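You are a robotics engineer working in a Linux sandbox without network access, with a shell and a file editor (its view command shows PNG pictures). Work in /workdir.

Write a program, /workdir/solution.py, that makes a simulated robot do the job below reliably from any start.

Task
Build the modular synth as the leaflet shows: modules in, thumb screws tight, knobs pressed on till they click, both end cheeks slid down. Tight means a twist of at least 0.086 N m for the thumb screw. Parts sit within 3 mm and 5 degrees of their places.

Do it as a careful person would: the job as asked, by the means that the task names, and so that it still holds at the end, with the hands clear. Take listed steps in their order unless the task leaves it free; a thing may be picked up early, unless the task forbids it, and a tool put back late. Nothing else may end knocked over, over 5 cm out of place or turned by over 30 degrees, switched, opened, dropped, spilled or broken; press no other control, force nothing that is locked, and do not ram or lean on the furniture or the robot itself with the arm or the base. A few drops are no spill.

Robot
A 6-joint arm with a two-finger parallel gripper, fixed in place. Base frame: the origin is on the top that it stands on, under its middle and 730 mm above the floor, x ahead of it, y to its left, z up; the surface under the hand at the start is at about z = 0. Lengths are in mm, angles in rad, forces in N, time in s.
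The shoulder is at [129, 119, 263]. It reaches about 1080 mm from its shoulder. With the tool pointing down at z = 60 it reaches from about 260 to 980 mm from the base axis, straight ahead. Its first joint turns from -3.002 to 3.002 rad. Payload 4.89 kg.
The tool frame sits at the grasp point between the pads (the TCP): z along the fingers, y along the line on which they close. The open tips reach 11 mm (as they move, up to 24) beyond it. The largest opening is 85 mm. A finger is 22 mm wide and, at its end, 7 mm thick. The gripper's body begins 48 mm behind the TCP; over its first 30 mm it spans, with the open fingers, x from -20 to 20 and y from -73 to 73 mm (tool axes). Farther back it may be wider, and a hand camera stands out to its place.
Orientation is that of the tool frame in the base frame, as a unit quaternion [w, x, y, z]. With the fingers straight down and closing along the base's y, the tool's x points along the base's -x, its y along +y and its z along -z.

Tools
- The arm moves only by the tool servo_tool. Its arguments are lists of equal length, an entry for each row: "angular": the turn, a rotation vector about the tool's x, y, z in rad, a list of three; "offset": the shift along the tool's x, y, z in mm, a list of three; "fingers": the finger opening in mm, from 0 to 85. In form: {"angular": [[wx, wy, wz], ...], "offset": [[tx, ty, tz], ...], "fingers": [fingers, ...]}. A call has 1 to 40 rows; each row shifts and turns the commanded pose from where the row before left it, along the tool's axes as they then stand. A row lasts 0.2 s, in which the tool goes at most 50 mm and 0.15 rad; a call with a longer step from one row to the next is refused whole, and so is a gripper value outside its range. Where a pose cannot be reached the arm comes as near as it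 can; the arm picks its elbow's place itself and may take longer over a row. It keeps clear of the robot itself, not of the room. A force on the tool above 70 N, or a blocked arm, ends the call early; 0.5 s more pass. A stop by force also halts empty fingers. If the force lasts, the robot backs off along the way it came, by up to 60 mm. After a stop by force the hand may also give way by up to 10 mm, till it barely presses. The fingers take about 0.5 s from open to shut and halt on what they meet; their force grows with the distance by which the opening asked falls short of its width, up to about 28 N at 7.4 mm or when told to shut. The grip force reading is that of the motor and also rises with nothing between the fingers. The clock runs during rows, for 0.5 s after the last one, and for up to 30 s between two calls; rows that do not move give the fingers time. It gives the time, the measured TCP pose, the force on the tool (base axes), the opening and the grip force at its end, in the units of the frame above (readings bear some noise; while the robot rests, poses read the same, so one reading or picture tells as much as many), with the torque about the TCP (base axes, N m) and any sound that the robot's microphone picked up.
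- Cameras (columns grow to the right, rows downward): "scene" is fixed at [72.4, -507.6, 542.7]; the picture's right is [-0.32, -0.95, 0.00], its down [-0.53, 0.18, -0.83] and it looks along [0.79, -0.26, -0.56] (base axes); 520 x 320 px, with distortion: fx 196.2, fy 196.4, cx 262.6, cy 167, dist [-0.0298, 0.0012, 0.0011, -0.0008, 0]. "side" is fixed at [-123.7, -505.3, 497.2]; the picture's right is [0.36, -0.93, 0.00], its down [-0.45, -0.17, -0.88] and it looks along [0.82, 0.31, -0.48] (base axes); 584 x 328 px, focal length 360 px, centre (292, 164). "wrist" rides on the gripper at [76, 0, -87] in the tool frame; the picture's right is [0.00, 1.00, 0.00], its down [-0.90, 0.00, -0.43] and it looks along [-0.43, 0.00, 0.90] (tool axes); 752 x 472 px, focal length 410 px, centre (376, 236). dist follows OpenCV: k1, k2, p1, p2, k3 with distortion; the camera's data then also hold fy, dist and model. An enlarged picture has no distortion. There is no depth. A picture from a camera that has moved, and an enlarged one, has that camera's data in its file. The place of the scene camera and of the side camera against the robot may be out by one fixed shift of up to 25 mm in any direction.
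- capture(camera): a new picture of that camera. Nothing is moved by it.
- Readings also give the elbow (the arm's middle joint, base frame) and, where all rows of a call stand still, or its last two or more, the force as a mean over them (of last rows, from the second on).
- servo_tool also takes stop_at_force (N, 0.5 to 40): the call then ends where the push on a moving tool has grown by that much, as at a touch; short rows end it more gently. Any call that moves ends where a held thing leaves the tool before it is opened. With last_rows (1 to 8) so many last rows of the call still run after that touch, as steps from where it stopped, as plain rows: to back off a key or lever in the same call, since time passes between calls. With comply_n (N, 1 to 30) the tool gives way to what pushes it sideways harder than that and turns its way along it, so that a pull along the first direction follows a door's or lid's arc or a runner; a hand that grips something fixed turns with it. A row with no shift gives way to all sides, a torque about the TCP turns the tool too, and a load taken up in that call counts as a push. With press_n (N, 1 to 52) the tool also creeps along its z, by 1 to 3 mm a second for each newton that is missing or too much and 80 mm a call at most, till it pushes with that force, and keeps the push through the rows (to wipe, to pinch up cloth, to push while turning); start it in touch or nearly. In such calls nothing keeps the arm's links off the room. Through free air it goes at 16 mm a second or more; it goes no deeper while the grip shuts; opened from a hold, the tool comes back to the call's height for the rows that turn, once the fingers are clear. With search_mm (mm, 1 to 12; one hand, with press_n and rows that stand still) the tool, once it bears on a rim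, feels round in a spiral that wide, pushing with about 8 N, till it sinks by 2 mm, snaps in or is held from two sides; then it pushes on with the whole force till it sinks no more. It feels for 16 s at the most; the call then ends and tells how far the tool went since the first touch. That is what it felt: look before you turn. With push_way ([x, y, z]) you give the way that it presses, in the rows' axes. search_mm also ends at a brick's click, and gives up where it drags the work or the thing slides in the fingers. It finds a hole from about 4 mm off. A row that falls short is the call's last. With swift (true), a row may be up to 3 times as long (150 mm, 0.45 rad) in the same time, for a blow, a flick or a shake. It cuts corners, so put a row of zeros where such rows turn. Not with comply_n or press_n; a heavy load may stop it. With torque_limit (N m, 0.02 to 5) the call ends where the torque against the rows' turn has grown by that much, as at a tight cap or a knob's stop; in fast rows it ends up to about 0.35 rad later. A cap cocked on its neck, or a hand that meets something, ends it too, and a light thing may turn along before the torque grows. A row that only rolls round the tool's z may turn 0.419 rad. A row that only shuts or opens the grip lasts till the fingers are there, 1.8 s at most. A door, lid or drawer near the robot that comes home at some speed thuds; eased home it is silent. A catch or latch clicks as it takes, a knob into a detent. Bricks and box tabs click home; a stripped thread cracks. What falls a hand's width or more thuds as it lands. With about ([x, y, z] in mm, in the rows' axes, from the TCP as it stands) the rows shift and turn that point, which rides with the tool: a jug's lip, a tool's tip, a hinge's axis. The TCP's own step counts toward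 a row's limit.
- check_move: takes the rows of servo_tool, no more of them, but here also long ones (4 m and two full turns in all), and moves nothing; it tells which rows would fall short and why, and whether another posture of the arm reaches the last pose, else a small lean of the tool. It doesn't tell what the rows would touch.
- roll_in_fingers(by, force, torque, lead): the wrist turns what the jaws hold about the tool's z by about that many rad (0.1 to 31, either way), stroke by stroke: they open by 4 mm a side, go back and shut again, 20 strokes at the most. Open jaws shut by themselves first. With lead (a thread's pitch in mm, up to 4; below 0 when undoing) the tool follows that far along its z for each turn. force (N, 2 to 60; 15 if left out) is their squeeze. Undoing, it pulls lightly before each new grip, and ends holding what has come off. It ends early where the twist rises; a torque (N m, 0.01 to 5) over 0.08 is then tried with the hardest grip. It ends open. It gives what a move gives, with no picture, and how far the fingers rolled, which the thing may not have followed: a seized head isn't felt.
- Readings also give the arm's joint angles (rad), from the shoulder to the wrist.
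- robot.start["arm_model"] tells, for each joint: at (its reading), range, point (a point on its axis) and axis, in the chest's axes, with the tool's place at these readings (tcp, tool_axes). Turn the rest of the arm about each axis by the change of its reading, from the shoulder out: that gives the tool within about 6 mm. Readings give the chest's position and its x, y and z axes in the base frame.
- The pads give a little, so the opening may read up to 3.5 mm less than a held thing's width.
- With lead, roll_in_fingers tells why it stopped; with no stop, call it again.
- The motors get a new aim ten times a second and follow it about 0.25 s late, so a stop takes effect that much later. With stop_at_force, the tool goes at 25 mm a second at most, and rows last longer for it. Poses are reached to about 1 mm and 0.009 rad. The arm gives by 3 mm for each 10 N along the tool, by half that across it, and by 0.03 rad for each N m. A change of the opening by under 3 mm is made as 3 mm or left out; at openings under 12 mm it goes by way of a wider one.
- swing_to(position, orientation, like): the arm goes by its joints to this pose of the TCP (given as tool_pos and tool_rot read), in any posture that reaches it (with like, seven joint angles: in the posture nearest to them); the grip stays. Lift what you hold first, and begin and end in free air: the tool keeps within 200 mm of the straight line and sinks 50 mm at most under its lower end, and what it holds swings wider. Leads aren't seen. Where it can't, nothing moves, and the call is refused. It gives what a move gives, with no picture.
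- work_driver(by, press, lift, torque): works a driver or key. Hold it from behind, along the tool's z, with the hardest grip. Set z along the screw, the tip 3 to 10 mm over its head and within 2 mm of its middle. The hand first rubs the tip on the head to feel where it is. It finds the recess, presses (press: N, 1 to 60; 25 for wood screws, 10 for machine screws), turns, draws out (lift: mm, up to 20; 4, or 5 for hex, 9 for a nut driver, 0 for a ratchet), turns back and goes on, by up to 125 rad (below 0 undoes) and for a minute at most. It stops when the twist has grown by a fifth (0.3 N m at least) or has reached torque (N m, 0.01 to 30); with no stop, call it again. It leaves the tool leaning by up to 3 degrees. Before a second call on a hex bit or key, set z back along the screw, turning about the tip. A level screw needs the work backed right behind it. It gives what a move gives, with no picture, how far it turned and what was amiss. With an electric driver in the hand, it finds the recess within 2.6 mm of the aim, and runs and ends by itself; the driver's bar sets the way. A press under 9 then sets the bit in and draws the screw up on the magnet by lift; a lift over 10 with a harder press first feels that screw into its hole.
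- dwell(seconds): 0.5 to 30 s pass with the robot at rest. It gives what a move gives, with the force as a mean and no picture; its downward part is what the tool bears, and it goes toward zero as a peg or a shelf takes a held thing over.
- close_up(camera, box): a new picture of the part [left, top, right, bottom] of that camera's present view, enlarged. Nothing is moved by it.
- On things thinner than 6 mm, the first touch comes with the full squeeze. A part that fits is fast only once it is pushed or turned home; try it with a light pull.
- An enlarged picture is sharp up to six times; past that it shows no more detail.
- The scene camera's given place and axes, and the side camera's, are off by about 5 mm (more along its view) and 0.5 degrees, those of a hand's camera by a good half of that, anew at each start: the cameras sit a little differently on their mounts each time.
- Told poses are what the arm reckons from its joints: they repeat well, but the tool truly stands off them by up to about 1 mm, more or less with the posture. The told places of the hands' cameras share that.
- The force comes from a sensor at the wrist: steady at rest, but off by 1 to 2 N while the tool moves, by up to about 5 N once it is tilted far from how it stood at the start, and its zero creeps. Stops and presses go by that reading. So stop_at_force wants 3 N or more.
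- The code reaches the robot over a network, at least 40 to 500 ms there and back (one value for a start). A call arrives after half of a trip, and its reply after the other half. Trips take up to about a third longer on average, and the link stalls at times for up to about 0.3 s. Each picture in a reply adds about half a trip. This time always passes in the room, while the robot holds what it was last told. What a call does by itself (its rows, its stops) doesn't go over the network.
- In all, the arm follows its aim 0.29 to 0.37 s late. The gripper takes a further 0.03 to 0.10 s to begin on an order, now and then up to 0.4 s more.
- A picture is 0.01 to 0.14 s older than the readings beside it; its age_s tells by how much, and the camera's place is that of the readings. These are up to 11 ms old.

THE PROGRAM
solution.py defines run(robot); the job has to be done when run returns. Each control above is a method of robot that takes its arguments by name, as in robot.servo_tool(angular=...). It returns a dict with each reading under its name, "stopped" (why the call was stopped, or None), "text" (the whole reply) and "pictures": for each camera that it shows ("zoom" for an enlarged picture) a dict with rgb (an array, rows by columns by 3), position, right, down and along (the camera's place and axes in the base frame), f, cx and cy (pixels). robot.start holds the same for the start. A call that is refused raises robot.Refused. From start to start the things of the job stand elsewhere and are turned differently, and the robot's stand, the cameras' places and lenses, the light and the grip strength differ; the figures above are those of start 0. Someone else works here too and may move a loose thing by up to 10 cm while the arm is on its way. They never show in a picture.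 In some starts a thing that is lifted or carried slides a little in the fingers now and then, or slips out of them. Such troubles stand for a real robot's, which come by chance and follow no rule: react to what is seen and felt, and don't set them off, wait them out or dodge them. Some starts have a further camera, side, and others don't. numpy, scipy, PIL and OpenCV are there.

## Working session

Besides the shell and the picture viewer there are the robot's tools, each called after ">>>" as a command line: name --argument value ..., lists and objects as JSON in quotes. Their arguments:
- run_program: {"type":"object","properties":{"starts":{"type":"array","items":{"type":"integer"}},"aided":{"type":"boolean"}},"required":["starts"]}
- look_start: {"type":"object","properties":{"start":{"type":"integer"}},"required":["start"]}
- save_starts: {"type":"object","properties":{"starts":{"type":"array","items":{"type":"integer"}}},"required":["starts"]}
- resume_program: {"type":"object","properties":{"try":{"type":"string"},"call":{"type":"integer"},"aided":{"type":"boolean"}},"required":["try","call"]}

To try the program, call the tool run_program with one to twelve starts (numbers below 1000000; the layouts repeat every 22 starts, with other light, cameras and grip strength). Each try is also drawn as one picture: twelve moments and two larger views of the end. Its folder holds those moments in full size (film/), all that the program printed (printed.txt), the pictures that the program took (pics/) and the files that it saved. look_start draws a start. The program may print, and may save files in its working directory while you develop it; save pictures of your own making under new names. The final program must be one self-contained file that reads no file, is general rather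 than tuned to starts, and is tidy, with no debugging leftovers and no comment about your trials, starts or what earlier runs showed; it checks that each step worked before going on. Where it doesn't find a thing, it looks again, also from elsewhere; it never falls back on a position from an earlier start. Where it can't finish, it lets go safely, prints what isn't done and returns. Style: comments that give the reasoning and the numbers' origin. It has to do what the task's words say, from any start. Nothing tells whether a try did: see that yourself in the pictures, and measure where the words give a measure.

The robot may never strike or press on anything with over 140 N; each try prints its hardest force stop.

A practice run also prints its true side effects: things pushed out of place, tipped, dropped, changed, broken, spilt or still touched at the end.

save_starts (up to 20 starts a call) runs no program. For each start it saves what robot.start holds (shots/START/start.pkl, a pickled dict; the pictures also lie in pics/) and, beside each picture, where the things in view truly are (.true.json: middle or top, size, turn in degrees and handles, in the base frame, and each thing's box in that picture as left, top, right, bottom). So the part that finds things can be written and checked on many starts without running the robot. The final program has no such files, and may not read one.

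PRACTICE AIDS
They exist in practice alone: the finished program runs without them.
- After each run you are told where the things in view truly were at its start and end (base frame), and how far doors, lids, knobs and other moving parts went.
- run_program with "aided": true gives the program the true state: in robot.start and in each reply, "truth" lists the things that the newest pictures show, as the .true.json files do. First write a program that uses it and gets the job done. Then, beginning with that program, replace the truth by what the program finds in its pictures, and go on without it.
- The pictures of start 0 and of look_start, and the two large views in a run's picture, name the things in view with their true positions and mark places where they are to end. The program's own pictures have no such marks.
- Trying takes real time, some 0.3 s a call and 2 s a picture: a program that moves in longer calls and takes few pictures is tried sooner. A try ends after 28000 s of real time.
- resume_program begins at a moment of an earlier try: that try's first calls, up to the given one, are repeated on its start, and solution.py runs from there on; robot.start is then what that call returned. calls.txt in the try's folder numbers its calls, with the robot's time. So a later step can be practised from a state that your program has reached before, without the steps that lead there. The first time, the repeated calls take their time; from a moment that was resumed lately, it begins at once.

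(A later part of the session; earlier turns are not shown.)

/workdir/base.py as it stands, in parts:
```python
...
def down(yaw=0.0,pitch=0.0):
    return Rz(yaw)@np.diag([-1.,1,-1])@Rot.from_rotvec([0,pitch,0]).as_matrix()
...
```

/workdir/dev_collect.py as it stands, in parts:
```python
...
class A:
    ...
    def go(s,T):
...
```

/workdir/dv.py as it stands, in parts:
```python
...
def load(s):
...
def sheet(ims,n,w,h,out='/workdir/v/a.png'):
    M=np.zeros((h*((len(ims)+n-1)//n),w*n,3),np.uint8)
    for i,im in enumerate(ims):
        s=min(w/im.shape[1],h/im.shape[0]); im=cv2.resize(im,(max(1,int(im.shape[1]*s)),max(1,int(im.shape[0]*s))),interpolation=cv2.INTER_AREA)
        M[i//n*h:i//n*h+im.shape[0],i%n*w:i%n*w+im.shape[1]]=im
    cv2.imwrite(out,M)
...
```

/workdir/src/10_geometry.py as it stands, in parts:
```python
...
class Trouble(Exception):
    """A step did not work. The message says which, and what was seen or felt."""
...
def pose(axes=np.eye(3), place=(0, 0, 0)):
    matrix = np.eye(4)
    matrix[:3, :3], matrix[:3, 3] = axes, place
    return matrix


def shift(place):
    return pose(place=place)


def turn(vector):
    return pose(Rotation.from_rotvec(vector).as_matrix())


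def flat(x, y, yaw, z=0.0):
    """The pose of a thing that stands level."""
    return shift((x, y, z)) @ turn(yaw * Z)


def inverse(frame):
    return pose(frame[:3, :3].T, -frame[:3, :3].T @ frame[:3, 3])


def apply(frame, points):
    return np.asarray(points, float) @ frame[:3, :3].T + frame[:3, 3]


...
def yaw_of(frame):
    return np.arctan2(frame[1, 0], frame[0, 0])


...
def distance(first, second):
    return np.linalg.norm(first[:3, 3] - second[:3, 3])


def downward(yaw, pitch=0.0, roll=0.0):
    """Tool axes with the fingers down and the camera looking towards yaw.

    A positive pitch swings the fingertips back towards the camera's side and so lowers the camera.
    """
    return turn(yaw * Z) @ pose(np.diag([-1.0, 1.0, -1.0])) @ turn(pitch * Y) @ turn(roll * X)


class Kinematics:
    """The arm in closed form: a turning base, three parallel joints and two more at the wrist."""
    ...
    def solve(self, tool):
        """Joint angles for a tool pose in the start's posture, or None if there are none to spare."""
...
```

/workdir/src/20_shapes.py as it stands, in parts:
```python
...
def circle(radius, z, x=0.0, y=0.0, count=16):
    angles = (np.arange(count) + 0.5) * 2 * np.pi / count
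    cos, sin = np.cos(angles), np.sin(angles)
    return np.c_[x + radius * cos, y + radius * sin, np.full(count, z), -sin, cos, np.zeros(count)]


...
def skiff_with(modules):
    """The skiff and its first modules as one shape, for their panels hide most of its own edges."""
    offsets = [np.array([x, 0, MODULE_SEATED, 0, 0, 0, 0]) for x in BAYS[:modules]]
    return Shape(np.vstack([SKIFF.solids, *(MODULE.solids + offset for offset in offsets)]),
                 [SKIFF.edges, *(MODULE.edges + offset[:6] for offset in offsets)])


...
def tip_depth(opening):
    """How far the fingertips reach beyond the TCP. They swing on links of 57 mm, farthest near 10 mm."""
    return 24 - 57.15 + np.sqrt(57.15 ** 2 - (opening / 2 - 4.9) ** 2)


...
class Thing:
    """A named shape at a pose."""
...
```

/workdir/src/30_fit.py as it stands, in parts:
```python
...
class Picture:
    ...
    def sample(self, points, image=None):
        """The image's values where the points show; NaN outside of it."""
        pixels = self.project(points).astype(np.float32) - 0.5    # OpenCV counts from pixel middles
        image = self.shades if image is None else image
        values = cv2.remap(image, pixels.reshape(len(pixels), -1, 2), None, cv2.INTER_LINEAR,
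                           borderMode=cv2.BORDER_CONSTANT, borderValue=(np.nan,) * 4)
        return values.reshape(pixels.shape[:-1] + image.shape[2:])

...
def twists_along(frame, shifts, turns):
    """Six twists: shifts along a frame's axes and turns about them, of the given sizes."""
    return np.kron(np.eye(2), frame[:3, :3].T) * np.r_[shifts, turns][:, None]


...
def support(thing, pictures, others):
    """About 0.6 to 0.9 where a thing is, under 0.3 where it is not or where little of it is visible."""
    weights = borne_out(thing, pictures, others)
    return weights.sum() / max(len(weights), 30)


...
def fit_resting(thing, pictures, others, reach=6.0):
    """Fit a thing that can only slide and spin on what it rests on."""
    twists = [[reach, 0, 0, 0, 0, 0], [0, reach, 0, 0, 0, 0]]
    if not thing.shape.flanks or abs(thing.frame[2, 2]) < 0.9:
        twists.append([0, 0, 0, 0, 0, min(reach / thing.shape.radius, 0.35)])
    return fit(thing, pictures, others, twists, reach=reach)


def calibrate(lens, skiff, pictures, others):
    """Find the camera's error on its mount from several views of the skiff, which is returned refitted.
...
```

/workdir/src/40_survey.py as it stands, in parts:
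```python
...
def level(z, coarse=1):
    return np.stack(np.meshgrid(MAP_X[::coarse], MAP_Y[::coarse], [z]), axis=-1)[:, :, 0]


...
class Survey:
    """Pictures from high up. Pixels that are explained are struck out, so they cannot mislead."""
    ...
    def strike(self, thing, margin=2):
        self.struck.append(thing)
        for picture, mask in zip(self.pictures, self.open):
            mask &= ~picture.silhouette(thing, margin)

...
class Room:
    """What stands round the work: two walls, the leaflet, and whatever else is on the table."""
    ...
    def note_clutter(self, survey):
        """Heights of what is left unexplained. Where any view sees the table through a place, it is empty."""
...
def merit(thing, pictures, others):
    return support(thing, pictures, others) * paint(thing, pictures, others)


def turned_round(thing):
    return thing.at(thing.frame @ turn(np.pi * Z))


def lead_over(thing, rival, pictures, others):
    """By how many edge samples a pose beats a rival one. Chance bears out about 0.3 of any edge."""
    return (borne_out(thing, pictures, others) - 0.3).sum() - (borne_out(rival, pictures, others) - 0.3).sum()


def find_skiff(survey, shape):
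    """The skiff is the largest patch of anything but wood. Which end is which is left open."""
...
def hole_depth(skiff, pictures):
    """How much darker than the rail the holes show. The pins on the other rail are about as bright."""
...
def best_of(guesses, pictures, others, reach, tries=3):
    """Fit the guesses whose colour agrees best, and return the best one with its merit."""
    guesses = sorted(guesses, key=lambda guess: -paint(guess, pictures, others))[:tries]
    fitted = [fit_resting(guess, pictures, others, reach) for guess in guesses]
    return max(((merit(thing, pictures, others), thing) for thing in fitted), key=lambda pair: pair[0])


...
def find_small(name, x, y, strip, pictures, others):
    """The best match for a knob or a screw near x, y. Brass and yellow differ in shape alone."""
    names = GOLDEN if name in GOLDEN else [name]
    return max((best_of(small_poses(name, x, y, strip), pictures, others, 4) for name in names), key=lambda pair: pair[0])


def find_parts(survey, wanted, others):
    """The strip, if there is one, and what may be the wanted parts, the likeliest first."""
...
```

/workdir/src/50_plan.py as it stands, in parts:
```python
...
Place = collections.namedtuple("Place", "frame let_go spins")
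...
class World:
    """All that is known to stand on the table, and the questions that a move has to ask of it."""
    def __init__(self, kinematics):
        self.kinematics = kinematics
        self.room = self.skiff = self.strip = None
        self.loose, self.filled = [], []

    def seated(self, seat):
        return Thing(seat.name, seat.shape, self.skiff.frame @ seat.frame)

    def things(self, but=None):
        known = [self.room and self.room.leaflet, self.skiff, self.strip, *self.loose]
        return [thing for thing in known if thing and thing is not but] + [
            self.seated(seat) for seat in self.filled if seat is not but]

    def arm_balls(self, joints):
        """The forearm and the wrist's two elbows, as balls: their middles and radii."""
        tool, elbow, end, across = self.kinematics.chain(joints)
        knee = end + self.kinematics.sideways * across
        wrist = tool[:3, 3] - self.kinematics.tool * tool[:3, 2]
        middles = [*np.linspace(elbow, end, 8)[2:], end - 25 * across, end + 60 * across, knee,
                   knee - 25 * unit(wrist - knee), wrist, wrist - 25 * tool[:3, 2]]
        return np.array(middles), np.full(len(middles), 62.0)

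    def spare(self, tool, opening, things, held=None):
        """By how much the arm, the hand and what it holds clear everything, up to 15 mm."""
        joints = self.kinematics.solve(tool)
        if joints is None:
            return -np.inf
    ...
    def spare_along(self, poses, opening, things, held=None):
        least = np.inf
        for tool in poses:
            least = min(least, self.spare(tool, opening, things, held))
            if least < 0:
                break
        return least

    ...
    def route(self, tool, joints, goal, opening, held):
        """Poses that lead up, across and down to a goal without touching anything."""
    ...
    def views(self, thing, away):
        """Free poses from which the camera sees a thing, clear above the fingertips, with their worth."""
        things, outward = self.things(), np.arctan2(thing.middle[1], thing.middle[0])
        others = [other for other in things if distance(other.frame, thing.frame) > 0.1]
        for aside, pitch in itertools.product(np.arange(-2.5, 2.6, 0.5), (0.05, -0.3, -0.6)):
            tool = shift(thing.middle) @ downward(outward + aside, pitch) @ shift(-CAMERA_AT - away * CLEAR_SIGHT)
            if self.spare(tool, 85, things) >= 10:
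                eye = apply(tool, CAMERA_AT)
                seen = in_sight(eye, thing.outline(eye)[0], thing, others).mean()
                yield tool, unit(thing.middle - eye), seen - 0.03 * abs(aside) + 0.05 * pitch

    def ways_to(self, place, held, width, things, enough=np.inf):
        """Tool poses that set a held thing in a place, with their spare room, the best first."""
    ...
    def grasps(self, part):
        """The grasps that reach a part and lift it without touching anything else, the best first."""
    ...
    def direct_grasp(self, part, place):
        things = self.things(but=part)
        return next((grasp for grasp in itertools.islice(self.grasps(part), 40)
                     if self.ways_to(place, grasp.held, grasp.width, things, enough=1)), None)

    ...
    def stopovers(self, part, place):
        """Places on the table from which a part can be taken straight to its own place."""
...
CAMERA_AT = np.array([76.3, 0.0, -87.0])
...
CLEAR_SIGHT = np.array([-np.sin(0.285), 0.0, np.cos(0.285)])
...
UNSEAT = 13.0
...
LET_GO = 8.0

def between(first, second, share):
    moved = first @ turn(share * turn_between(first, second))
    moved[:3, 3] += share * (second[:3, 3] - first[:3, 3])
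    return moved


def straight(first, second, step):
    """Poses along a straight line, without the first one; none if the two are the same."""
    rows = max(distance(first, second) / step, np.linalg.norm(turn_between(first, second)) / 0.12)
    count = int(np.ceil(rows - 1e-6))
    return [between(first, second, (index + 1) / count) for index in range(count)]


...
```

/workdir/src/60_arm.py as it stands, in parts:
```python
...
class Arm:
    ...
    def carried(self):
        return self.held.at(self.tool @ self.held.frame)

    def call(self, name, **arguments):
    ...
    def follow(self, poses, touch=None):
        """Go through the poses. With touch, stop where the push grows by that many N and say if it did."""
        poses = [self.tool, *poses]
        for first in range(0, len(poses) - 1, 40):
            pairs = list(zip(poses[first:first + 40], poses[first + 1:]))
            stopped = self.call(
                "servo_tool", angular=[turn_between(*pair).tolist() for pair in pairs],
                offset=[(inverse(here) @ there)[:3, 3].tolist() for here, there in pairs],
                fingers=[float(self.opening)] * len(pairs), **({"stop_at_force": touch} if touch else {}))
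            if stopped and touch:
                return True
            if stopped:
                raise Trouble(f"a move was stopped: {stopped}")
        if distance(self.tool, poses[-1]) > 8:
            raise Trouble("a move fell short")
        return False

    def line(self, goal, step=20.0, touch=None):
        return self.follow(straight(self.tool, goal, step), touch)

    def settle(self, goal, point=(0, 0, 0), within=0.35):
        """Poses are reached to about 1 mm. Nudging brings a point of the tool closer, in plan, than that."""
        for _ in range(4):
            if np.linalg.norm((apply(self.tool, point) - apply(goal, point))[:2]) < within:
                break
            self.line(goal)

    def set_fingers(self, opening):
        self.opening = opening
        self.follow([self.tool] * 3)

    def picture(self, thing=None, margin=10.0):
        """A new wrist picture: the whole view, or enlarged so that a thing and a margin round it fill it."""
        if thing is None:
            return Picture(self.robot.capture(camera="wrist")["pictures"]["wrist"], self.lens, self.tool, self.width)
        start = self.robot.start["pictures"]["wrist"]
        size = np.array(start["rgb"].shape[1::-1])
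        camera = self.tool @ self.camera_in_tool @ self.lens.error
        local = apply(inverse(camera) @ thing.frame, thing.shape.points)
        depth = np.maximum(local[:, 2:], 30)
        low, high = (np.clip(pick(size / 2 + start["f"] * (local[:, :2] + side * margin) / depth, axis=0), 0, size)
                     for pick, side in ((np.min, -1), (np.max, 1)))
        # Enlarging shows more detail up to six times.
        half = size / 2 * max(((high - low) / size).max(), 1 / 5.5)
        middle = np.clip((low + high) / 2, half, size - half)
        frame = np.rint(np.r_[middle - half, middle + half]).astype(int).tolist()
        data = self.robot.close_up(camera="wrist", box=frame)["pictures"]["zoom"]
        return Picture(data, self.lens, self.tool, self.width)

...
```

```bash
cd /workdir && cat > src/70_job.py <<'EOF'


# ------------------------------------------------------------------------------------------------
# The job
# ------------------------------------------------------------------------------------------------

class Seat:
    """Where a part ends, in the skiff's frame.

    host is the seat of the module that the part goes into, if any. way lists the points (outward, up)
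    by which it goes there: at the first it is about to meet what it fits into, and at the last the
    fingers let go.
    """

    def __init__(self, label, name, shape, frame, host, way):
        self.label, self.name, self.shape, self.frame, self.host, self.way = label, name, shape, frame, host, way


def list_seats():
    """The leaflet's steps in their order."""
    panel = RAIL_TOP + PANEL_THICK
    # A module's can has to pass between the rails, beside pins that end 59 mm up.
    modules = [Seat(f"{name} module", name, MODULE, flat(x, 0, 0, MODULE_SEATED), None, [(0, 59 - MODULE_SEATED), (0, 0)])
               for name, x in zip(MODULES, BAYS)]
    # A tight screw's collar lies on the panel. It stands by itself once its tip is 2 mm into the rail.
    screws = [Seat(f"thumb screw of the {module.name}", "screw", SCREW, flat(x, HOLE_Y, 0, panel - 10), module, [(0, 10), (0, 5.5)])
              for module, x in zip(modules, BAYS)]
    # A knob clicks home just above the nut, 11.5 mm down the shaft.
    knobs = [Seat(f"{row} {name}", name, KNOB, flat(x, y, 0, panel + 3.5), module, [(0, 11.5), (0, 0)])
             for name, module, x in zip(KNOBS, modules, BAYS) for row, y in (("rear", SHAFT_Y), ("front", -SHAFT_Y))]
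    # A cheek keeps off the rails' ends until the dovetail's tapered top is in its slot, and ends on the
    # floor plate. The inner finger cannot follow it below the panels.
    cheeks = [Seat(f"{end} cheek", "cheek", CHEEK, flat(side * (RAIL_END + CHEEK_HALF + 0.3), 0, yaw, FLOOR_TOP), None,
                   [(1.5, panel - FLOOR_TOP), (1.5, 43), (0, 38), (0, 12)])
              for end, side, yaw in (("left", -1, np.pi), ("right", 1, 0))]
    return modules + screws + knobs + cheeks


# Camera places (x, y, z) and pitches for an overview: two rows along the table, above the leaflet's top.
STATIONS = ((250, -130, 480, 0.2), (430, -130, 480, 0.2), (610, -130, 480, 0.2), (790, -100, 410, -0.1),
            (750, -400, 410, -0.1), (600, -400, 480, 0.2), (420, -400, 480, 0.2), (240, -400, 480, 0.2))
# Each new overview is shifted and turned (x, y, yaw), so that it sees what was hidden before.
DETOURS = ((0, 0, 0), (-50, 50, -0.3), (25, -25, -0.5), (-20, 20, 0.25))
# Views (yaw, pitch, distance) that differ enough to tell the camera's error from the skiff's place.
SKIFF_VIEWS = ((-2.2, 0.1, 280), (-0.9, -0.45, 300), (-0.2, 0.45, 400), (0.9, 0, 240), (2.2, 0.1, 280))

# Where a part lands beside its hole, the aim is shifted by each of these in turn (mm, in the seat's axes).
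PROBES = ((0, 0), (0, 0), (1, 0), (-1, 0), (0, 1), (0, -1), (1.3, 1.3), (-1.3, -1.3), (1.3, -1.3), (-1.3, 1.3))

# The wrist's force reading is off by up to 2 N while it moves, so a touch is twice that.
TOUCH = 4.0
# The task asks for 0.086 N m; the wrist's reading of it wavers by about 0.02.
TIGHT, PITCH = 0.11, 0.7


class Lost(Trouble):
    """A thing is not where it was last seen."""


class Builder:
    def __init__(self, robot):
        self.arm, self.world = Arm(robot), World(Kinematics(robot.start))
        self.seats, self.finished = list_seats(), []
        self.surveys, self.false_leads = 0, []

    # ---- moving and looking ----

    def travel(self, goal, opening=None):
        arm = self.arm
        if opening is not None and arm.held is None:
            arm.opening = opening
        width = arm.held_width if arm.held else max(arm.width, arm.opening)
        # The still row lets the arm, which lags by a third of a second, come to rest before a picture.
        arm.follow(self.world.route(arm.tool, arm.joints, goal, width, arm.held) + [goal])

    def pictures_from(self, poses, thing=None):
        """Pictures from those of the poses that the arm can get to."""
        pictures = []
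        for tool in poses:
            if self.world.spare(tool, 85, self.world.things(), self.arm.held) >= 10:
                self.travel(tool, 85.0)
                pictures.append(self.arm.picture(thing, margin=25))
        if len(pictures) < 3:
            raise Trouble("there are too few places to look from")
        return pictures

    def look_at(self, thing, liking=lambda sight: 0.0):
        """An enlarged picture of a thing from the free place that shows it best."""
        for away in (250, 330, 420):
            views = list(self.world.views(thing, away))
            if views:
                self.travel(max(views, key=lambda view: view[2] + liking(view[1]))[0], 85.0)
                return self.arm.picture(thing, margin=14)
        raise Trouble(f"there is no place to look at the {thing.name} from")

    # ---- finding ----

    def survey(self):
        """Find the room, the skiff and all loose parts anew."""
        arm, world = self.arm, self.world
        x, y, yaw = DETOURS[self.surveys % len(DETOURS)]
        self.surveys += 1
        if world.room is None:
            arm.line(shift(max(380 - arm.tool[2, 3], 0) * Z) @ arm.tool, 40)
        pictures = self.pictures_from(shift(np.add(place, (x, y, 0))) @ downward(yaw, pitch) @ shift(-CAMERA_AT)
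                                      for *place, pitch in STATIONS)
        if world.skiff is None:
            # Most of the middle of the work space is bare table.
            middle = level(0, 5)[40:85, 25:85]
            arm.lens.table = np.nanmedian([picture.sample(middle, picture.tints) for picture in pictures], axis=(0, 1, 2))
        if world.skiff is None or support(world.assembly, pictures, world.around_assembly()) < SURE:
            self.locate_skiff(pictures)
        survey = Survey(pictures)
        room = Room(survey)
        fixed = [world.skiff, *map(world.seated, world.filled)]
        for thing in fixed:
            survey.strike(thing)
        wanted = [seat.name for seat in self.seats if seat not in world.filled]
        if arm.held:
            wanted.remove(arm.held.name)
        world.strip, world.loose = find_parts(survey, wanted, [room.leaflet, *fixed])
        room.note_clutter(survey)
        world.room = room

    def locate_skiff(self, overview):
        """Find the skiff and which way round it stands, and on first sight calibrate the camera on it."""
        arm, world = self.arm, self.world
        survey = Survey(overview)
        room, shape = Room(survey), skiff_with(world.modules)
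        worth, skiff = find_skiff(survey, shape)
        if worth < FAINT:
            raise Lost("the skiff was not found")
        survey.strike(skiff)
        room.note_clutter(survey)
        first = world.skiff is None
        world.room, world.skiff, world.strip, world.loose = room, Thing("skiff", SKIFF, skiff.frame), None, []
        top = apply(skiff.frame, RAIL_TOP * Z)
        outward = np.arctan2(top[1], top[0] - 60) - 0.25
        pictures = self.pictures_from((aimed_at(top, outward + yaw, pitch, away) for yaw, pitch, away in SKIFF_VIEWS), skiff)
        ends = [fit_resting(end, pictures, [], reach=12) for end in (skiff, turned_round(skiff))]
        if first:
            ends = [calibrate(arm.lens, ends[0], pictures, [])]
            ends.append(turned_round(ends[0]))
        skiff = max(ends, key=lambda end: lead_over(end, turned_round(end), pictures, []) if world.modules else hole_depth(end, pictures))
        if first:
            skiff = calibrate(arm.lens, skiff, pictures, [])
        if support(skiff, pictures, []) < SURE:
            world.skiff = None if first else world.skiff
            raise Lost("what looked like the skiff is something else")
        world.skiff = world.skiff.at(skiff.frame)

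    def inspect(self, part):
        """Look closely at a loose part: is it there, is it what it seemed, and which way round is it?"""
        world, name = self.world, part.name
        others = world.things(but=part)
        if part.shape is CHEEK:
            # The slot shows in a slanting view of a broad face, and the other face is plain.
            pictures = [self.look_at(part, lambda sight: min(side * sight @ part.frame[:3, 0], 0.6)) for side in (-1, 1)]
        else:
            pictures = [self.look_at(part)]
        if part.shape.flanks:
            worth, seen = find_small(name, *part.middle[:2], world.strip, pictures, others)
        else:
            worth, seen = best_of([part], pictures, others, 8)
            ends = [fit_resting(end, pictures, others, 2) for end in (seen, turned_round(seen))]
            seen = ends[0] if lead_over(*ends, pictures, others) > 0 else ends[1]
        if worth < SURE:
            self.false_leads.append(part)
            return False
        part.name, part.shape, part.frame = seen.name, seen.shape, seen.frame
        return seen.name == name

    def candidates(self, name):
        """Each loose part that a close look bears out as the one wanted, the likeliest first."""
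        for part in list(self.world.loose):
            if part.name == name and not any(lead.name == name and np.linalg.norm(lead.middle - part.middle) < 8
                                             for lead in self.false_leads) and self.inspect(part):
                yield part

    # ---- picking up and putting down ----

    def fetch(self, seat):
        """End up holding a part for the seat in a grasp that can put it there."""
        world = self.world
        place = world.place_of(seat)
        for part in self.candidates(seat.name):
            grasp = world.direct_grasp(part, place)
            if grasp:
                return self.take(part, grasp)
            for stopover in world.stopovers(part, place):
                grasp = world.direct_grasp(part, stopover)
                if grasp:
                    self.take(part, grasp)
                    self.put_down([stopover])
                    return self.fetch(seat)
        raise Lost(f"no {seat.name} was found that the hand can get at")

    def take(self, part, grasp):
        arm, world = self.arm, self.world
        self.travel(grasp.hover, grasp.opening)
        pictures, others = [arm.picture(part)], world.things(but=part)
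        seen = fit_resting(part, pictures, others, reach=4)
        if merit(seen, pictures, others) < FAINT:
            raise Lost(f"the {part.name} is no longer where it was")
        correction = seen.frame @ inverse(part.frame)
        tool, part.frame = correction @ grasp.tool, seen.frame
        arm.line(between(arm.tool, tool, 0.7), 15, touch=TOUCH)
        arm.settle(between(correction @ grasp.hover, tool, 0.7), within=0.6)
        if arm.line(tool, 5, touch=TOUCH) and distance(arm.tool, tool) > 2.5:
            arm.line(grasp.hover)
            raise Lost(f"the hand met something on its way to the {part.name}")
        arm.set_fingers(0.0)
        if abs(arm.width - grasp.width) > 2.5:
            width = arm.width
            arm.set_fingers(grasp.opening)
            arm.line(grasp.hover)
            raise Lost(f"the fingers closed to {width:.0f} mm on the {part.name}, not to {grasp.width:.0f}")
        world.loose.remove(part)
        arm.held, arm.held_width = grasp.held, arm.width
        arm.follow(straight(arm.tool, shift(UNSEAT * Z) @ tool, 5) + straight(shift(UNSEAT * Z) @ tool, correction @ grasp.lifted, 15))
        self.measure_held()

    def measure_held(self):
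        """Refit the part in the fingers. The pads leave it free only to slide and to swing between them."""
        arm = self.arm
        picture, others = arm.picture(arm.carried, margin=8, of_held=True), self.world.things()
        pads = apply(arm.tool, (tip_depth(arm.held_width) - 6) * Z)
        x, y, z, about_x, about_y, about_z = twists_along(arm.tool, (4, 0.3, 3), (0.005, 0.12, 0.005))
        seen = fit(arm.carried, [picture], [], [x, z, about_y, y], pads, reach=4)
        if support(seen, [picture], []) < SURE:
            raise Trouble(f"the {seen.name} does not sit in the fingers as it should")
        arm.held = seen.at(inverse(arm.tool) @ seen.frame)

    def let_go(self):
        arm = self.arm
        part, arm.held = arm.carried, None
        arm.set_fingers(arm.held_width + LET_GO)
        arm.follow(straight(arm.tool, shift(20 * Z) @ arm.tool, 7) + straight(shift(20 * Z) @ arm.tool, shift(70 * Z) @ arm.tool, 25))
        return part

    def put_down(self, places):
        """Set what is held on the table, in the first of the places that the hand can get to."""
        arm, world = self.arm, self.world
        for place in places:
            for tool in world.ways_to(place, arm.held, arm.held_width, world.things())[:1]:
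                self.travel(shift(45 * Z) @ tool)
                self.measure_held()
                arm.line(shift(10 * Z) @ tool, 10, touch=TOUCH) or arm.line(shift(-4 * Z) @ tool, 2, touch=TOUCH)
                part = self.let_go()
                world.loose.insert(0, part.at(shift((place.frame[2, 3] - part.frame[2, 3]) * Z) @ part.frame))
                return
        raise Trouble(f"there is no place to put the {arm.held.name} down")

    # ---- building ----

    def measure_skiff(self, seat):
        """Refit the skiff from where the hand is, and then the module that a seat belongs to."""
        arm, world = self.arm, self.world
        pictures, others = [arm.picture(world.seated(seat.host or seat), margin=35)], world.around_assembly()
        seen = fit(world.assembly, pictures, others, [[4, 0, 0, 0, 0, 0], [0, 4, 0, 0, 0, 0], [0, 0, 0, 0, 0, 0.02]],
                   world.seated(seat).middle, reach=4)
        if support(seen, pictures, others) < SURE:
            raise Lost("the skiff is no longer where it was")
        world.skiff = world.skiff.at(seen.frame)
        if seat.host:
            module = fit_resting(world.seated(seat.host), pictures, world.things(but=seat.host), reach=1.5)
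            world.offsets[seat.host] = inverse(world.skiff.frame) @ module.frame @ inverse(seat.host.frame)

    def aim(self, seat, near):
        """The tool pose, close to a given one, at which the held part would be fully home."""
        arm, frame = self.arm, self.world.seated(seat).frame
        if seat.shape.flanks:
            frame = frame @ turn(yaw_of(inverse(frame) @ near @ arm.held.frame) * Z)
        return frame @ inverse(arm.held.frame)

    def insert(self, seat):
        """Bring the held part into its seat and let go."""
        arm, world = self.arm, self.world
        ways = world.ways_to(world.place_of(seat), arm.held, arm.held_width, world.things())
        if not ways:
            raise Trouble(f"the {seat.name} cannot be put in as it is held")
        home = ways[0]

        def at(outward, up, miss=(0, 0)):
            return shift(world.seated(seat).frame[:3, :3] @ (outward + miss[0], miss[1], up)) @ home

        (outward, meets), (_, last) = seat.way[0], seat.way[-1]
        home = self.aim(seat, home)
        self.travel(at(outward, meets + 40))
        self.measure_held()
        self.measure_skiff(seat)
        for miss in PROBES:
            home = self.aim(seat, home)
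            arm.follow(straight(arm.tool, at(outward, meets + 6), 10) + [at(outward, meets + 6)], touch=2 * TOUCH)
            self.measure_held()
            self.measure_skiff(seat)
            home = self.aim(seat, home)
            arm.settle(at(outward, meets + 3, miss), arm.held.frame[:3, 3])
            # A part that ends on something is sent 2 mm farther, so that the touch tells when it is there.
            stops = [arm.tool] + [at(*point, miss) for point in seat.way[:-1]] + [at(0, last or -2, miss)]
            arm.follow([row for pair in zip(stops, stops[1:]) for row in straight(*pair, 1.5)], touch=1.5 * TOUCH)
            self.measure_held()
            short = (inverse(world.seated(seat).frame) @ arm.carried.frame)[2, 3] - last
            if short < 2.5:
                self.let_go()
                world.filled.append(seat)
                return
            arm.line(shift((meets + 6 - last - short) * Z) @ arm.tool, 4)
        raise Trouble(f"the {seat.label} does not go in")

    def measure_seated(self, seat):
        """How far above its seat a part is. Raises Lost if it is not there."""
        world = self.world
        part, others = world.seated(seat), world.things(but=seat)
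        pictures = [self.look_at(part, lambda sight: min(np.hypot(*sight[:2]), 0.7))]
        rise = seat.way[-1][1] / 2
        seen = fit(part.at(shift(rise * Z) @ part.frame), pictures, others,
                   [[0, 0, rise + 3, 0, 0, 0], [0.5, 0, 0, 0, 0, 0], [0, 0.5, 0, 0, 0, 0]], reach=rise + 3)
        if merit(seen, pictures, others) < FAINT:
            world.filled.remove(seat)
            raise Lost(f"the {seat.label} is not in its place")
        return seen.frame[2, 3] - part.frame[2, 3]

    def hand_over(self, point, opening, rise, yaws):
        """Bring the fingertips, pointing down, to rise mm above a point. Returns their pose at the point."""
        world = self.world
        poses = [shift(point) @ downward(yaw, pitch) @ shift(-tip_depth(opening) * Z) for pitch in (0, -0.15, -0.3) for yaw in yaws]
        things = world.things()
        free = [tool for tool in poses if world.spare_along([shift(up * Z) @ tool for up in (3, 15, rise)], opening, things) >= 0]
        if not free:
            raise Trouble("the hand cannot get at the skiff from above")
        tool = min(free, key=lambda tool: abs(world.kinematics.solve(tool)[5]) + 100 * (1 + tool[2, 2]))
        self.travel(shift(rise * Z) @ tool, opening)
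        return tool

    def tighten(self, seat, height):
        """Turn a screw by its head until the twist has risen to TIGHT."""
        arm, world = self.arm, self.world
        # The tips stay 4 mm above the panel when the screw is down.
        grip = apply(world.seated(seat).frame, (0, 0, 14.5 + height))
        tool = self.hand_over(grip, 28.0, 45, yaw_of(world.skiff.frame) + np.arange(8) * np.pi / 4)
        before = world.seated(seat).frame
        self.measure_skiff(seat)
        tool = shift(world.seated(seat).frame[:3, 3] - before[:3, 3]) @ tool
        arm.settle(shift(14 * Z) @ tool, tip_depth(16) * Z)
        if arm.line(tool, 3, touch=TOUCH):
            raise Trouble(f"the hand met something on its way to the {seat.label}")
        arm.settle(tool, tip_depth(16) * Z, within=0.5)
        stopped = None
        for _ in range(6):
            stopped = stopped or arm.call("roll_in_fingers", by=25, force=15, torque=TIGHT, lead=PITCH)
        arm.opening = arm.width
        arm.line(shift(60 * Z) @ arm.tool, 15)
        if "torque asked" not in (stopped or ""):
            raise Trouble(f"the {seat.label} did not come tight: {stopped}")

    def press(self, seat, height, force):
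        """Push a part down with the closed fingertips."""
        arm, world = self.arm, self.world
        top = apply(world.seated(seat).frame, (0, 0, seat.shape.high[2]))
        tool = self.hand_over(top + max(height, 0) * Z, 0.0, 30, yaw_of(world.skiff.frame) + np.arange(4) * np.pi / 2)
        arm.settle(shift(5 * Z) @ tool, tip_depth(0) * Z, within=0.6)
        # The arm gives by 0.3 mm for each newton.
        arm.line(shift(-(max(height, 0) + 0.3 * force + 4) * Z) @ tool, 1.5, touch=force)
        arm.line(shift(40 * Z) @ tool, 15)

    def finish(self, seat, sounds):
        """Do what a part needs after it is let go, and check that it is home."""
        arm = self.arm
        height = self.measure_seated(seat)
        for force in (22, 28, 34):
            if seat.shape is SCREW:
                self.tighten(seat, height)
            elif seat.shape is KNOB or height > 1.5:
                self.press(seat, height, force)
            else:
                return
            height = self.measure_seated(seat)
            if height < 1.5 and (seat.shape is not KNOB or any("snap" in sound for sound in arm.heard[sounds:])):
                return
        raise Trouble(f"the {seat.label} is not home: it stands {height:.1f} mm high")

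    def build(self, seat):
        """One step of the leaflet. After a mishap, everything is looked for anew."""
        arm, world, sounds = self.arm, self.world, len(self.arm.heard)
        for attempt in range(ATTEMPTS):
            try:
                if attempt or world.skiff is None:
                    self.survey()
                if seat not in world.filled:
                    if arm.held is None:
                        self.fetch(seat)
                    sounds = len(arm.heard)
                    self.insert(seat)
                self.finish(seat, sounds)
                self.finished.append(seat)
                return
            except Trouble as trouble:
                print(f"{seat.label}: {trouble}")
        raise Trouble(f"the {seat.label} failed {ATTEMPTS} times")


ATTEMPTS = 4


def run(robot):
    builder = Builder(robot)
    try:
        for seat in builder.seats:
            builder.build(seat)
    except Trouble as trouble:
        print(trouble)
    left = [seat.label for seat in builder.seats if seat not in builder.finished]
    print("Not done: " + ", ".join(left) if left else "The synth is built.")
EOF
python - <<'EOF'
def sub(f,a,b,n=1):
    s=open(f).read(); assert a in s,(f,a); open(f,'w').write(s.replace(a,b,n))
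f='/workdir/src/50_plan.py'
sub(f,'''        self.loose, self.filled = [], []

    def seated(self, seat):
        return Thing(seat.name, seat.shape, self.skiff.frame @ seat.frame)
''','''        self.loose, self.filled = [], []
        # A module has a little play in its bay, and takes its shafts and its hole along.
        self.offsets = collections.defaultdict(pose)

    @property
    def modules(self):
        return sum(seat.shape is MODULE for seat in self.filled)

    @property
    def assembly(self):
        return Thing("skiff", skiff_with(self.modules), self.skiff.frame)

    def around_assembly(self):
        return self.loose + [self.seated(seat) for seat in self.filled if seat.shape is not MODULE]

    def seated(self, seat):
        # A screw has to find the rail's hole, wherever the panel's is.
        offset = pose() if seat.shape is SCREW else self.offsets[seat.host or seat]
        return Thing(seat.name, seat.shape, self.skiff.frame @ offset @ seat.frame)

    def place_of(self, seat):
        return Place(self.seated(seat).frame, seat.way[-1][1], np.arange(24) * np.pi / 12 if seat.shape.flanks else [0.0])
''')
sub(f,'''            tool = shift(thing.middle) @ downward(outward + aside, pitch) @ shift(-CAMERA_AT - away * CLEAR_SIGHT)
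''','''            tool = aimed_at(thing.middle, outward + aside, pitch, away)
''')
sub(f,'''def between(first''','''def aimed_at(point, yaw, pitch, away):
    """The tool pose from which the camera sees a point from so far away, clear of the fingers."""
    return shift(point) @ downward(yaw, pitch) @ shift(-CAMERA_AT - away * CLEAR_SIGHT)


def between(first''')
f='/workdir/src/60_arm.py'
sub(f,'''    def picture(self, thing=None, margin=10.0):
        """A new wrist picture: the whole view, or enlarged so that a thing and a margin round it fill it."""
        if thing is None:
            return Picture(self.robot.capture(camera="wrist")["pictures"]["wrist"], self.lens, self.tool, self.width)
''','''    def picture(self, thing=None, margin=10.0, of_held=False):
        """A new wrist picture: the whole view, or enlarged so that a thing and a margin round it fill it."""
        blind = self.carried if self.held and not of_held else None
        if thing is None:
            return Picture(self.robot.capture(camera="wrist")["pictures"]["wrist"], self.lens, self.tool, self.width, blind)
''')
sub(f,'return Picture(data, self.lens, self.tool, self.width)','return Picture(data, self.lens, self.tool, self.width, blind)')
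sub(f,'poses[-1]) > 8:','poses[-1]) > 12:')
EOF
cat > t7.py <<'EOF'
# planner test on stored worlds
from dv import *
SH=lambda n: MODULE if n in MODULES else CHEEK if n=='cheek' else SCREW if n=='screw' else KNOB
def world_of(s):
    d=pickle.load(open(f'data/world{s}.pkl','rb')); st=pickle.load(open(f'shots/{s}/start.pkl','rb'))
    W=World(Kinematics(st)); R=Room.__new__(Room); R.far,R.side,R.bare,R.heights=d['far'],d['side'],d['bare'],d['heights']; R.leaflet=Thing('leaflet',LEAFLET,d['leaflet'])
    W.room=R; W.skiff=Thing('skiff',SKIFF,d['skiff']); W.strip=Thing('strip',STRIP,d['strip']); W.loose=[Thing(n,SH(n),f) for n,f in d['parts']]
    R.explained=W.loose+[W.skiff,W.strip]; return W
if __name__=='__main__':
  for s in map(int,sys.argv[1:]):
    W=world_of(s); out=[]; T0=time.time()
    for seat in list_seats():
        t0=time.time(); part=next((p for p in W.loose if p.name==seat.name),None)
        if part is None: out.append(seat.name[:3]+':none'); W.filled.append(seat); continue
        place=W.place_of(seat); g=W.direct_grasp(part,place); tag=''
        if not any(list(W.views(part,a)) for a in (250,330,420)): tag+='NOVIEW'
        if g is None:
            for so in W.stopovers(part,place):
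                g=W.direct_grasp(part,so)
                if g: tag+='relay'; break
        if g is None: tag+=f'FAIL{np.round(part.middle[:2])}n{len(list(W.grasps(part)))}'
        else:
            tag+=f'{np.degrees(np.arccos(-g.tool[2,2])):.0f}'
            try:
                q=shift((550,-180,330))@downward(0); W.route(q,W.kinematics.solve(q),g.hover,g.opening,None)
            except Trouble as e: tag+='NOROUTE'
        W.loose.remove(part); W.filled.append(seat); out.append(f'{seat.name[:3]}:{tag}'+(f'({time.time()-t0:.0f}s)' if time.time()-t0>3 else ''))
    print(s,' '.join(out),round(time.time()-T0),flush=True)
EOF
(timeout 550 python t7.py 0 1 2 3 4 5 6 & timeout 550 python t7.py 7 8 9 10 11 12; wait)
```

```text
7 osc:0 fil:0 env:0 amp:0 scr:FAIL[ 922. -451.]n0(7s) scr:45 scr:45 scr:relay12(6s) red:0 red:FAIL[1010. -443.]n0(6s) yel:0 yel:0 blu:0 blu:0 whi:0 whi:nan che:12 che:0 23
0 osc:0 fil:12 env:12 amp:0 scr:45 scr:FAIL[ 481. -423.]n0(9s) scr:relay24(9s) scr:45 red:nan red:12 yel:0 yel:0 blu:nan blu:FAIL[ 925. -473.]n0(9s) whi:24 whi:0 che:0 che:nan 30
8 osc:0 fil:12 env:12 amp:0 scr:relay24(4s) scr:45 scr:relay35(4s) scr:relay35(7s) red:0 red:35 yel:0 yel:0 blu:0 blu:0 whi:0 whi:0 che:0 che:0 19
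1 osc:0 fil:37 env:0 amp:0 scr:45 scr:35 scr:relay35(7s) scr:45 red:0 red:FAIL[ 983. -491.]n0(7s) yel:0 yel:0 blu:0 blu:0 whi:0 whi:0 che:0 che:24 20
2 osc:0 fil:54 env:0 amp:0 scr:FAIL[ 370. -496.]n0(11s) scr:35 scr:35 scr:45 red:0 red:0 yel:0 yel:0 blu:0 blu:nan whi:35 whi:0 che:0 che:0 16
9 osc:0 fil:nan env:FAIL[ 238. -182.]n0(5s) amp:0 scr:0 scr:35 scr:relay12(9s) scr:relay12(7s) red:nan red:12 yel:0 yel:0 blu:12 blu:0 whi:0 whi:0 che:0 che:0 26
3 osc:0 fil:24 env:0 amp:0 scr:35 scr:35 scr:relay0(7s) scr:relay12(7s) red:0 red:0 yel:0 yel:35 blu:12 blu:nan whi:45 whi:0 che:35 che:0 18
10 osc:0 fil:24 env:0 amp:35 scr:0 scr:relay24(6s) scr:relay24(7s) scr:FAIL[ 542. -398.]n0(7s) red:0 red:0 yel:0 yel:35 blu:0 blu:0 whi:0 whi:0 che:0 che:0 24
4 osc:0 fil:0 env:0 amp:0 scr:35 scr:35 scr:relay24(5s) scr:none red:0 red:0 yel:FAIL[ 924. -460.]n0(9s) yel:0 blu:24 blu:0 whi:0 whi:0 che:12 che:0 18
11 osc:0 fil:0 env:FAIL[ 307. -203.]n0(7s) amp:0 scr:45 scr:relay24(6s) scr:45 scr:FAIL[1007. -325.]n0(6s) red:0 red:0 yel:0 yel:0 blu:24 blu:nan whi:0 whi:24 che:nan che:0 23
5 osc:0 fil:12 env:0 amp:0 scr:45 scr:35 scr:relay24(10s) scr:FAIL[ 870. -537.]n0(9s) red:0 red:0 yel:0 yel:0 blu:0 blu:0 whi:0 whi:nan che:0 che:0 23
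12 osc:0 fil:0 env:12 amp:0 scr:relay12(5s) scr:45 scr:45 scr:35 red:0 red:0 yel:0 yel:0 blu:12 blu:0 whi:24 whi:0 che:0 che:0 9
6 osc:0 fil:54 env:0 amp:nan scr:relay24(3s) scr:FAIL[ 425. -548.]n0(4s) scr:relay24(4s) scr:relay24(4s) red:0 red:0 yel:0 yel:0 blu:0 blu:0 whi:0 whi:0 che:0 che:0 20/workdir/t7.py:23: RuntimeWarning: invalid value encountered in arccos
  tag+=f'{np.degrees(np.arccos(-g.tool[2,2])):.0f}'
/workdir/t7.py:23: RuntimeWarning: invalid value encountered in arccos
  tag+=f'{np.degrees(np.arccos(-g.tool[2,2])):.0f}'
```

```bash
cd /workdir && cat > t8.py <<'EOF'
from t7 import *
def draw(W,mark=()):
    im=np.dstack([W.room.bare*60]*3).astype(np.uint8); H=cv2.resize(W.room.heights,im.shape[1::-1],interpolation=cv2.INTER_NEAREST)
    im[H>0]=np.c_[np.zeros((H>0).sum()),np.clip(60+H[H>0]*2,0,255),np.full((H>0).sum(),200)]
    g=lambda p:(np.int32((p[...,:2]-(MAP_X[0],MAP_Y[0]))/CELL))
    for t in W.things():
        P=apply(t.frame,t.shape.points); P=P[P[:,2]>-1]; cv2.polylines(im,[cv2.convexHull(g(P))],True,(255,255,0),1)
    cv2.line(im,tuple(g(np.array([W.room.far,-800]))),tuple(g(np.array([W.room.far,200]))),(0,255,0)); cv2.line(im,tuple(g(np.array([0,W.room.side]))),tuple(g(np.array([1300,W.room.side]))),(0,255,0))
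    for m in mark: cv2.circle(im,tuple(g(np.array(m))),14,(255,0,255),1)
    return im[::-1][60:470]
if __name__=='__main__':
  F={7:[(922,-451),(1010,-443)],0:[(481,-423),(925,-473)],1:[(983,-491)],2:[(370,-496)],9:[(238,-182)],10:[(542,-398)],4:[(924,-460)],11:[(307,-203),(1007,-325)],5:[(870,-537)],6:[(425,-548)]}
  ims=[]
  for s,m in F.items():
    im=draw(world_of(s),m).copy(); cv2.putText(im,str(s),(10,25),0,.8,(255,255,255),2); ims.append(im)
  sheet(ims,3,600,410)
EOF
python t8.py
```

```text
(no output)
```

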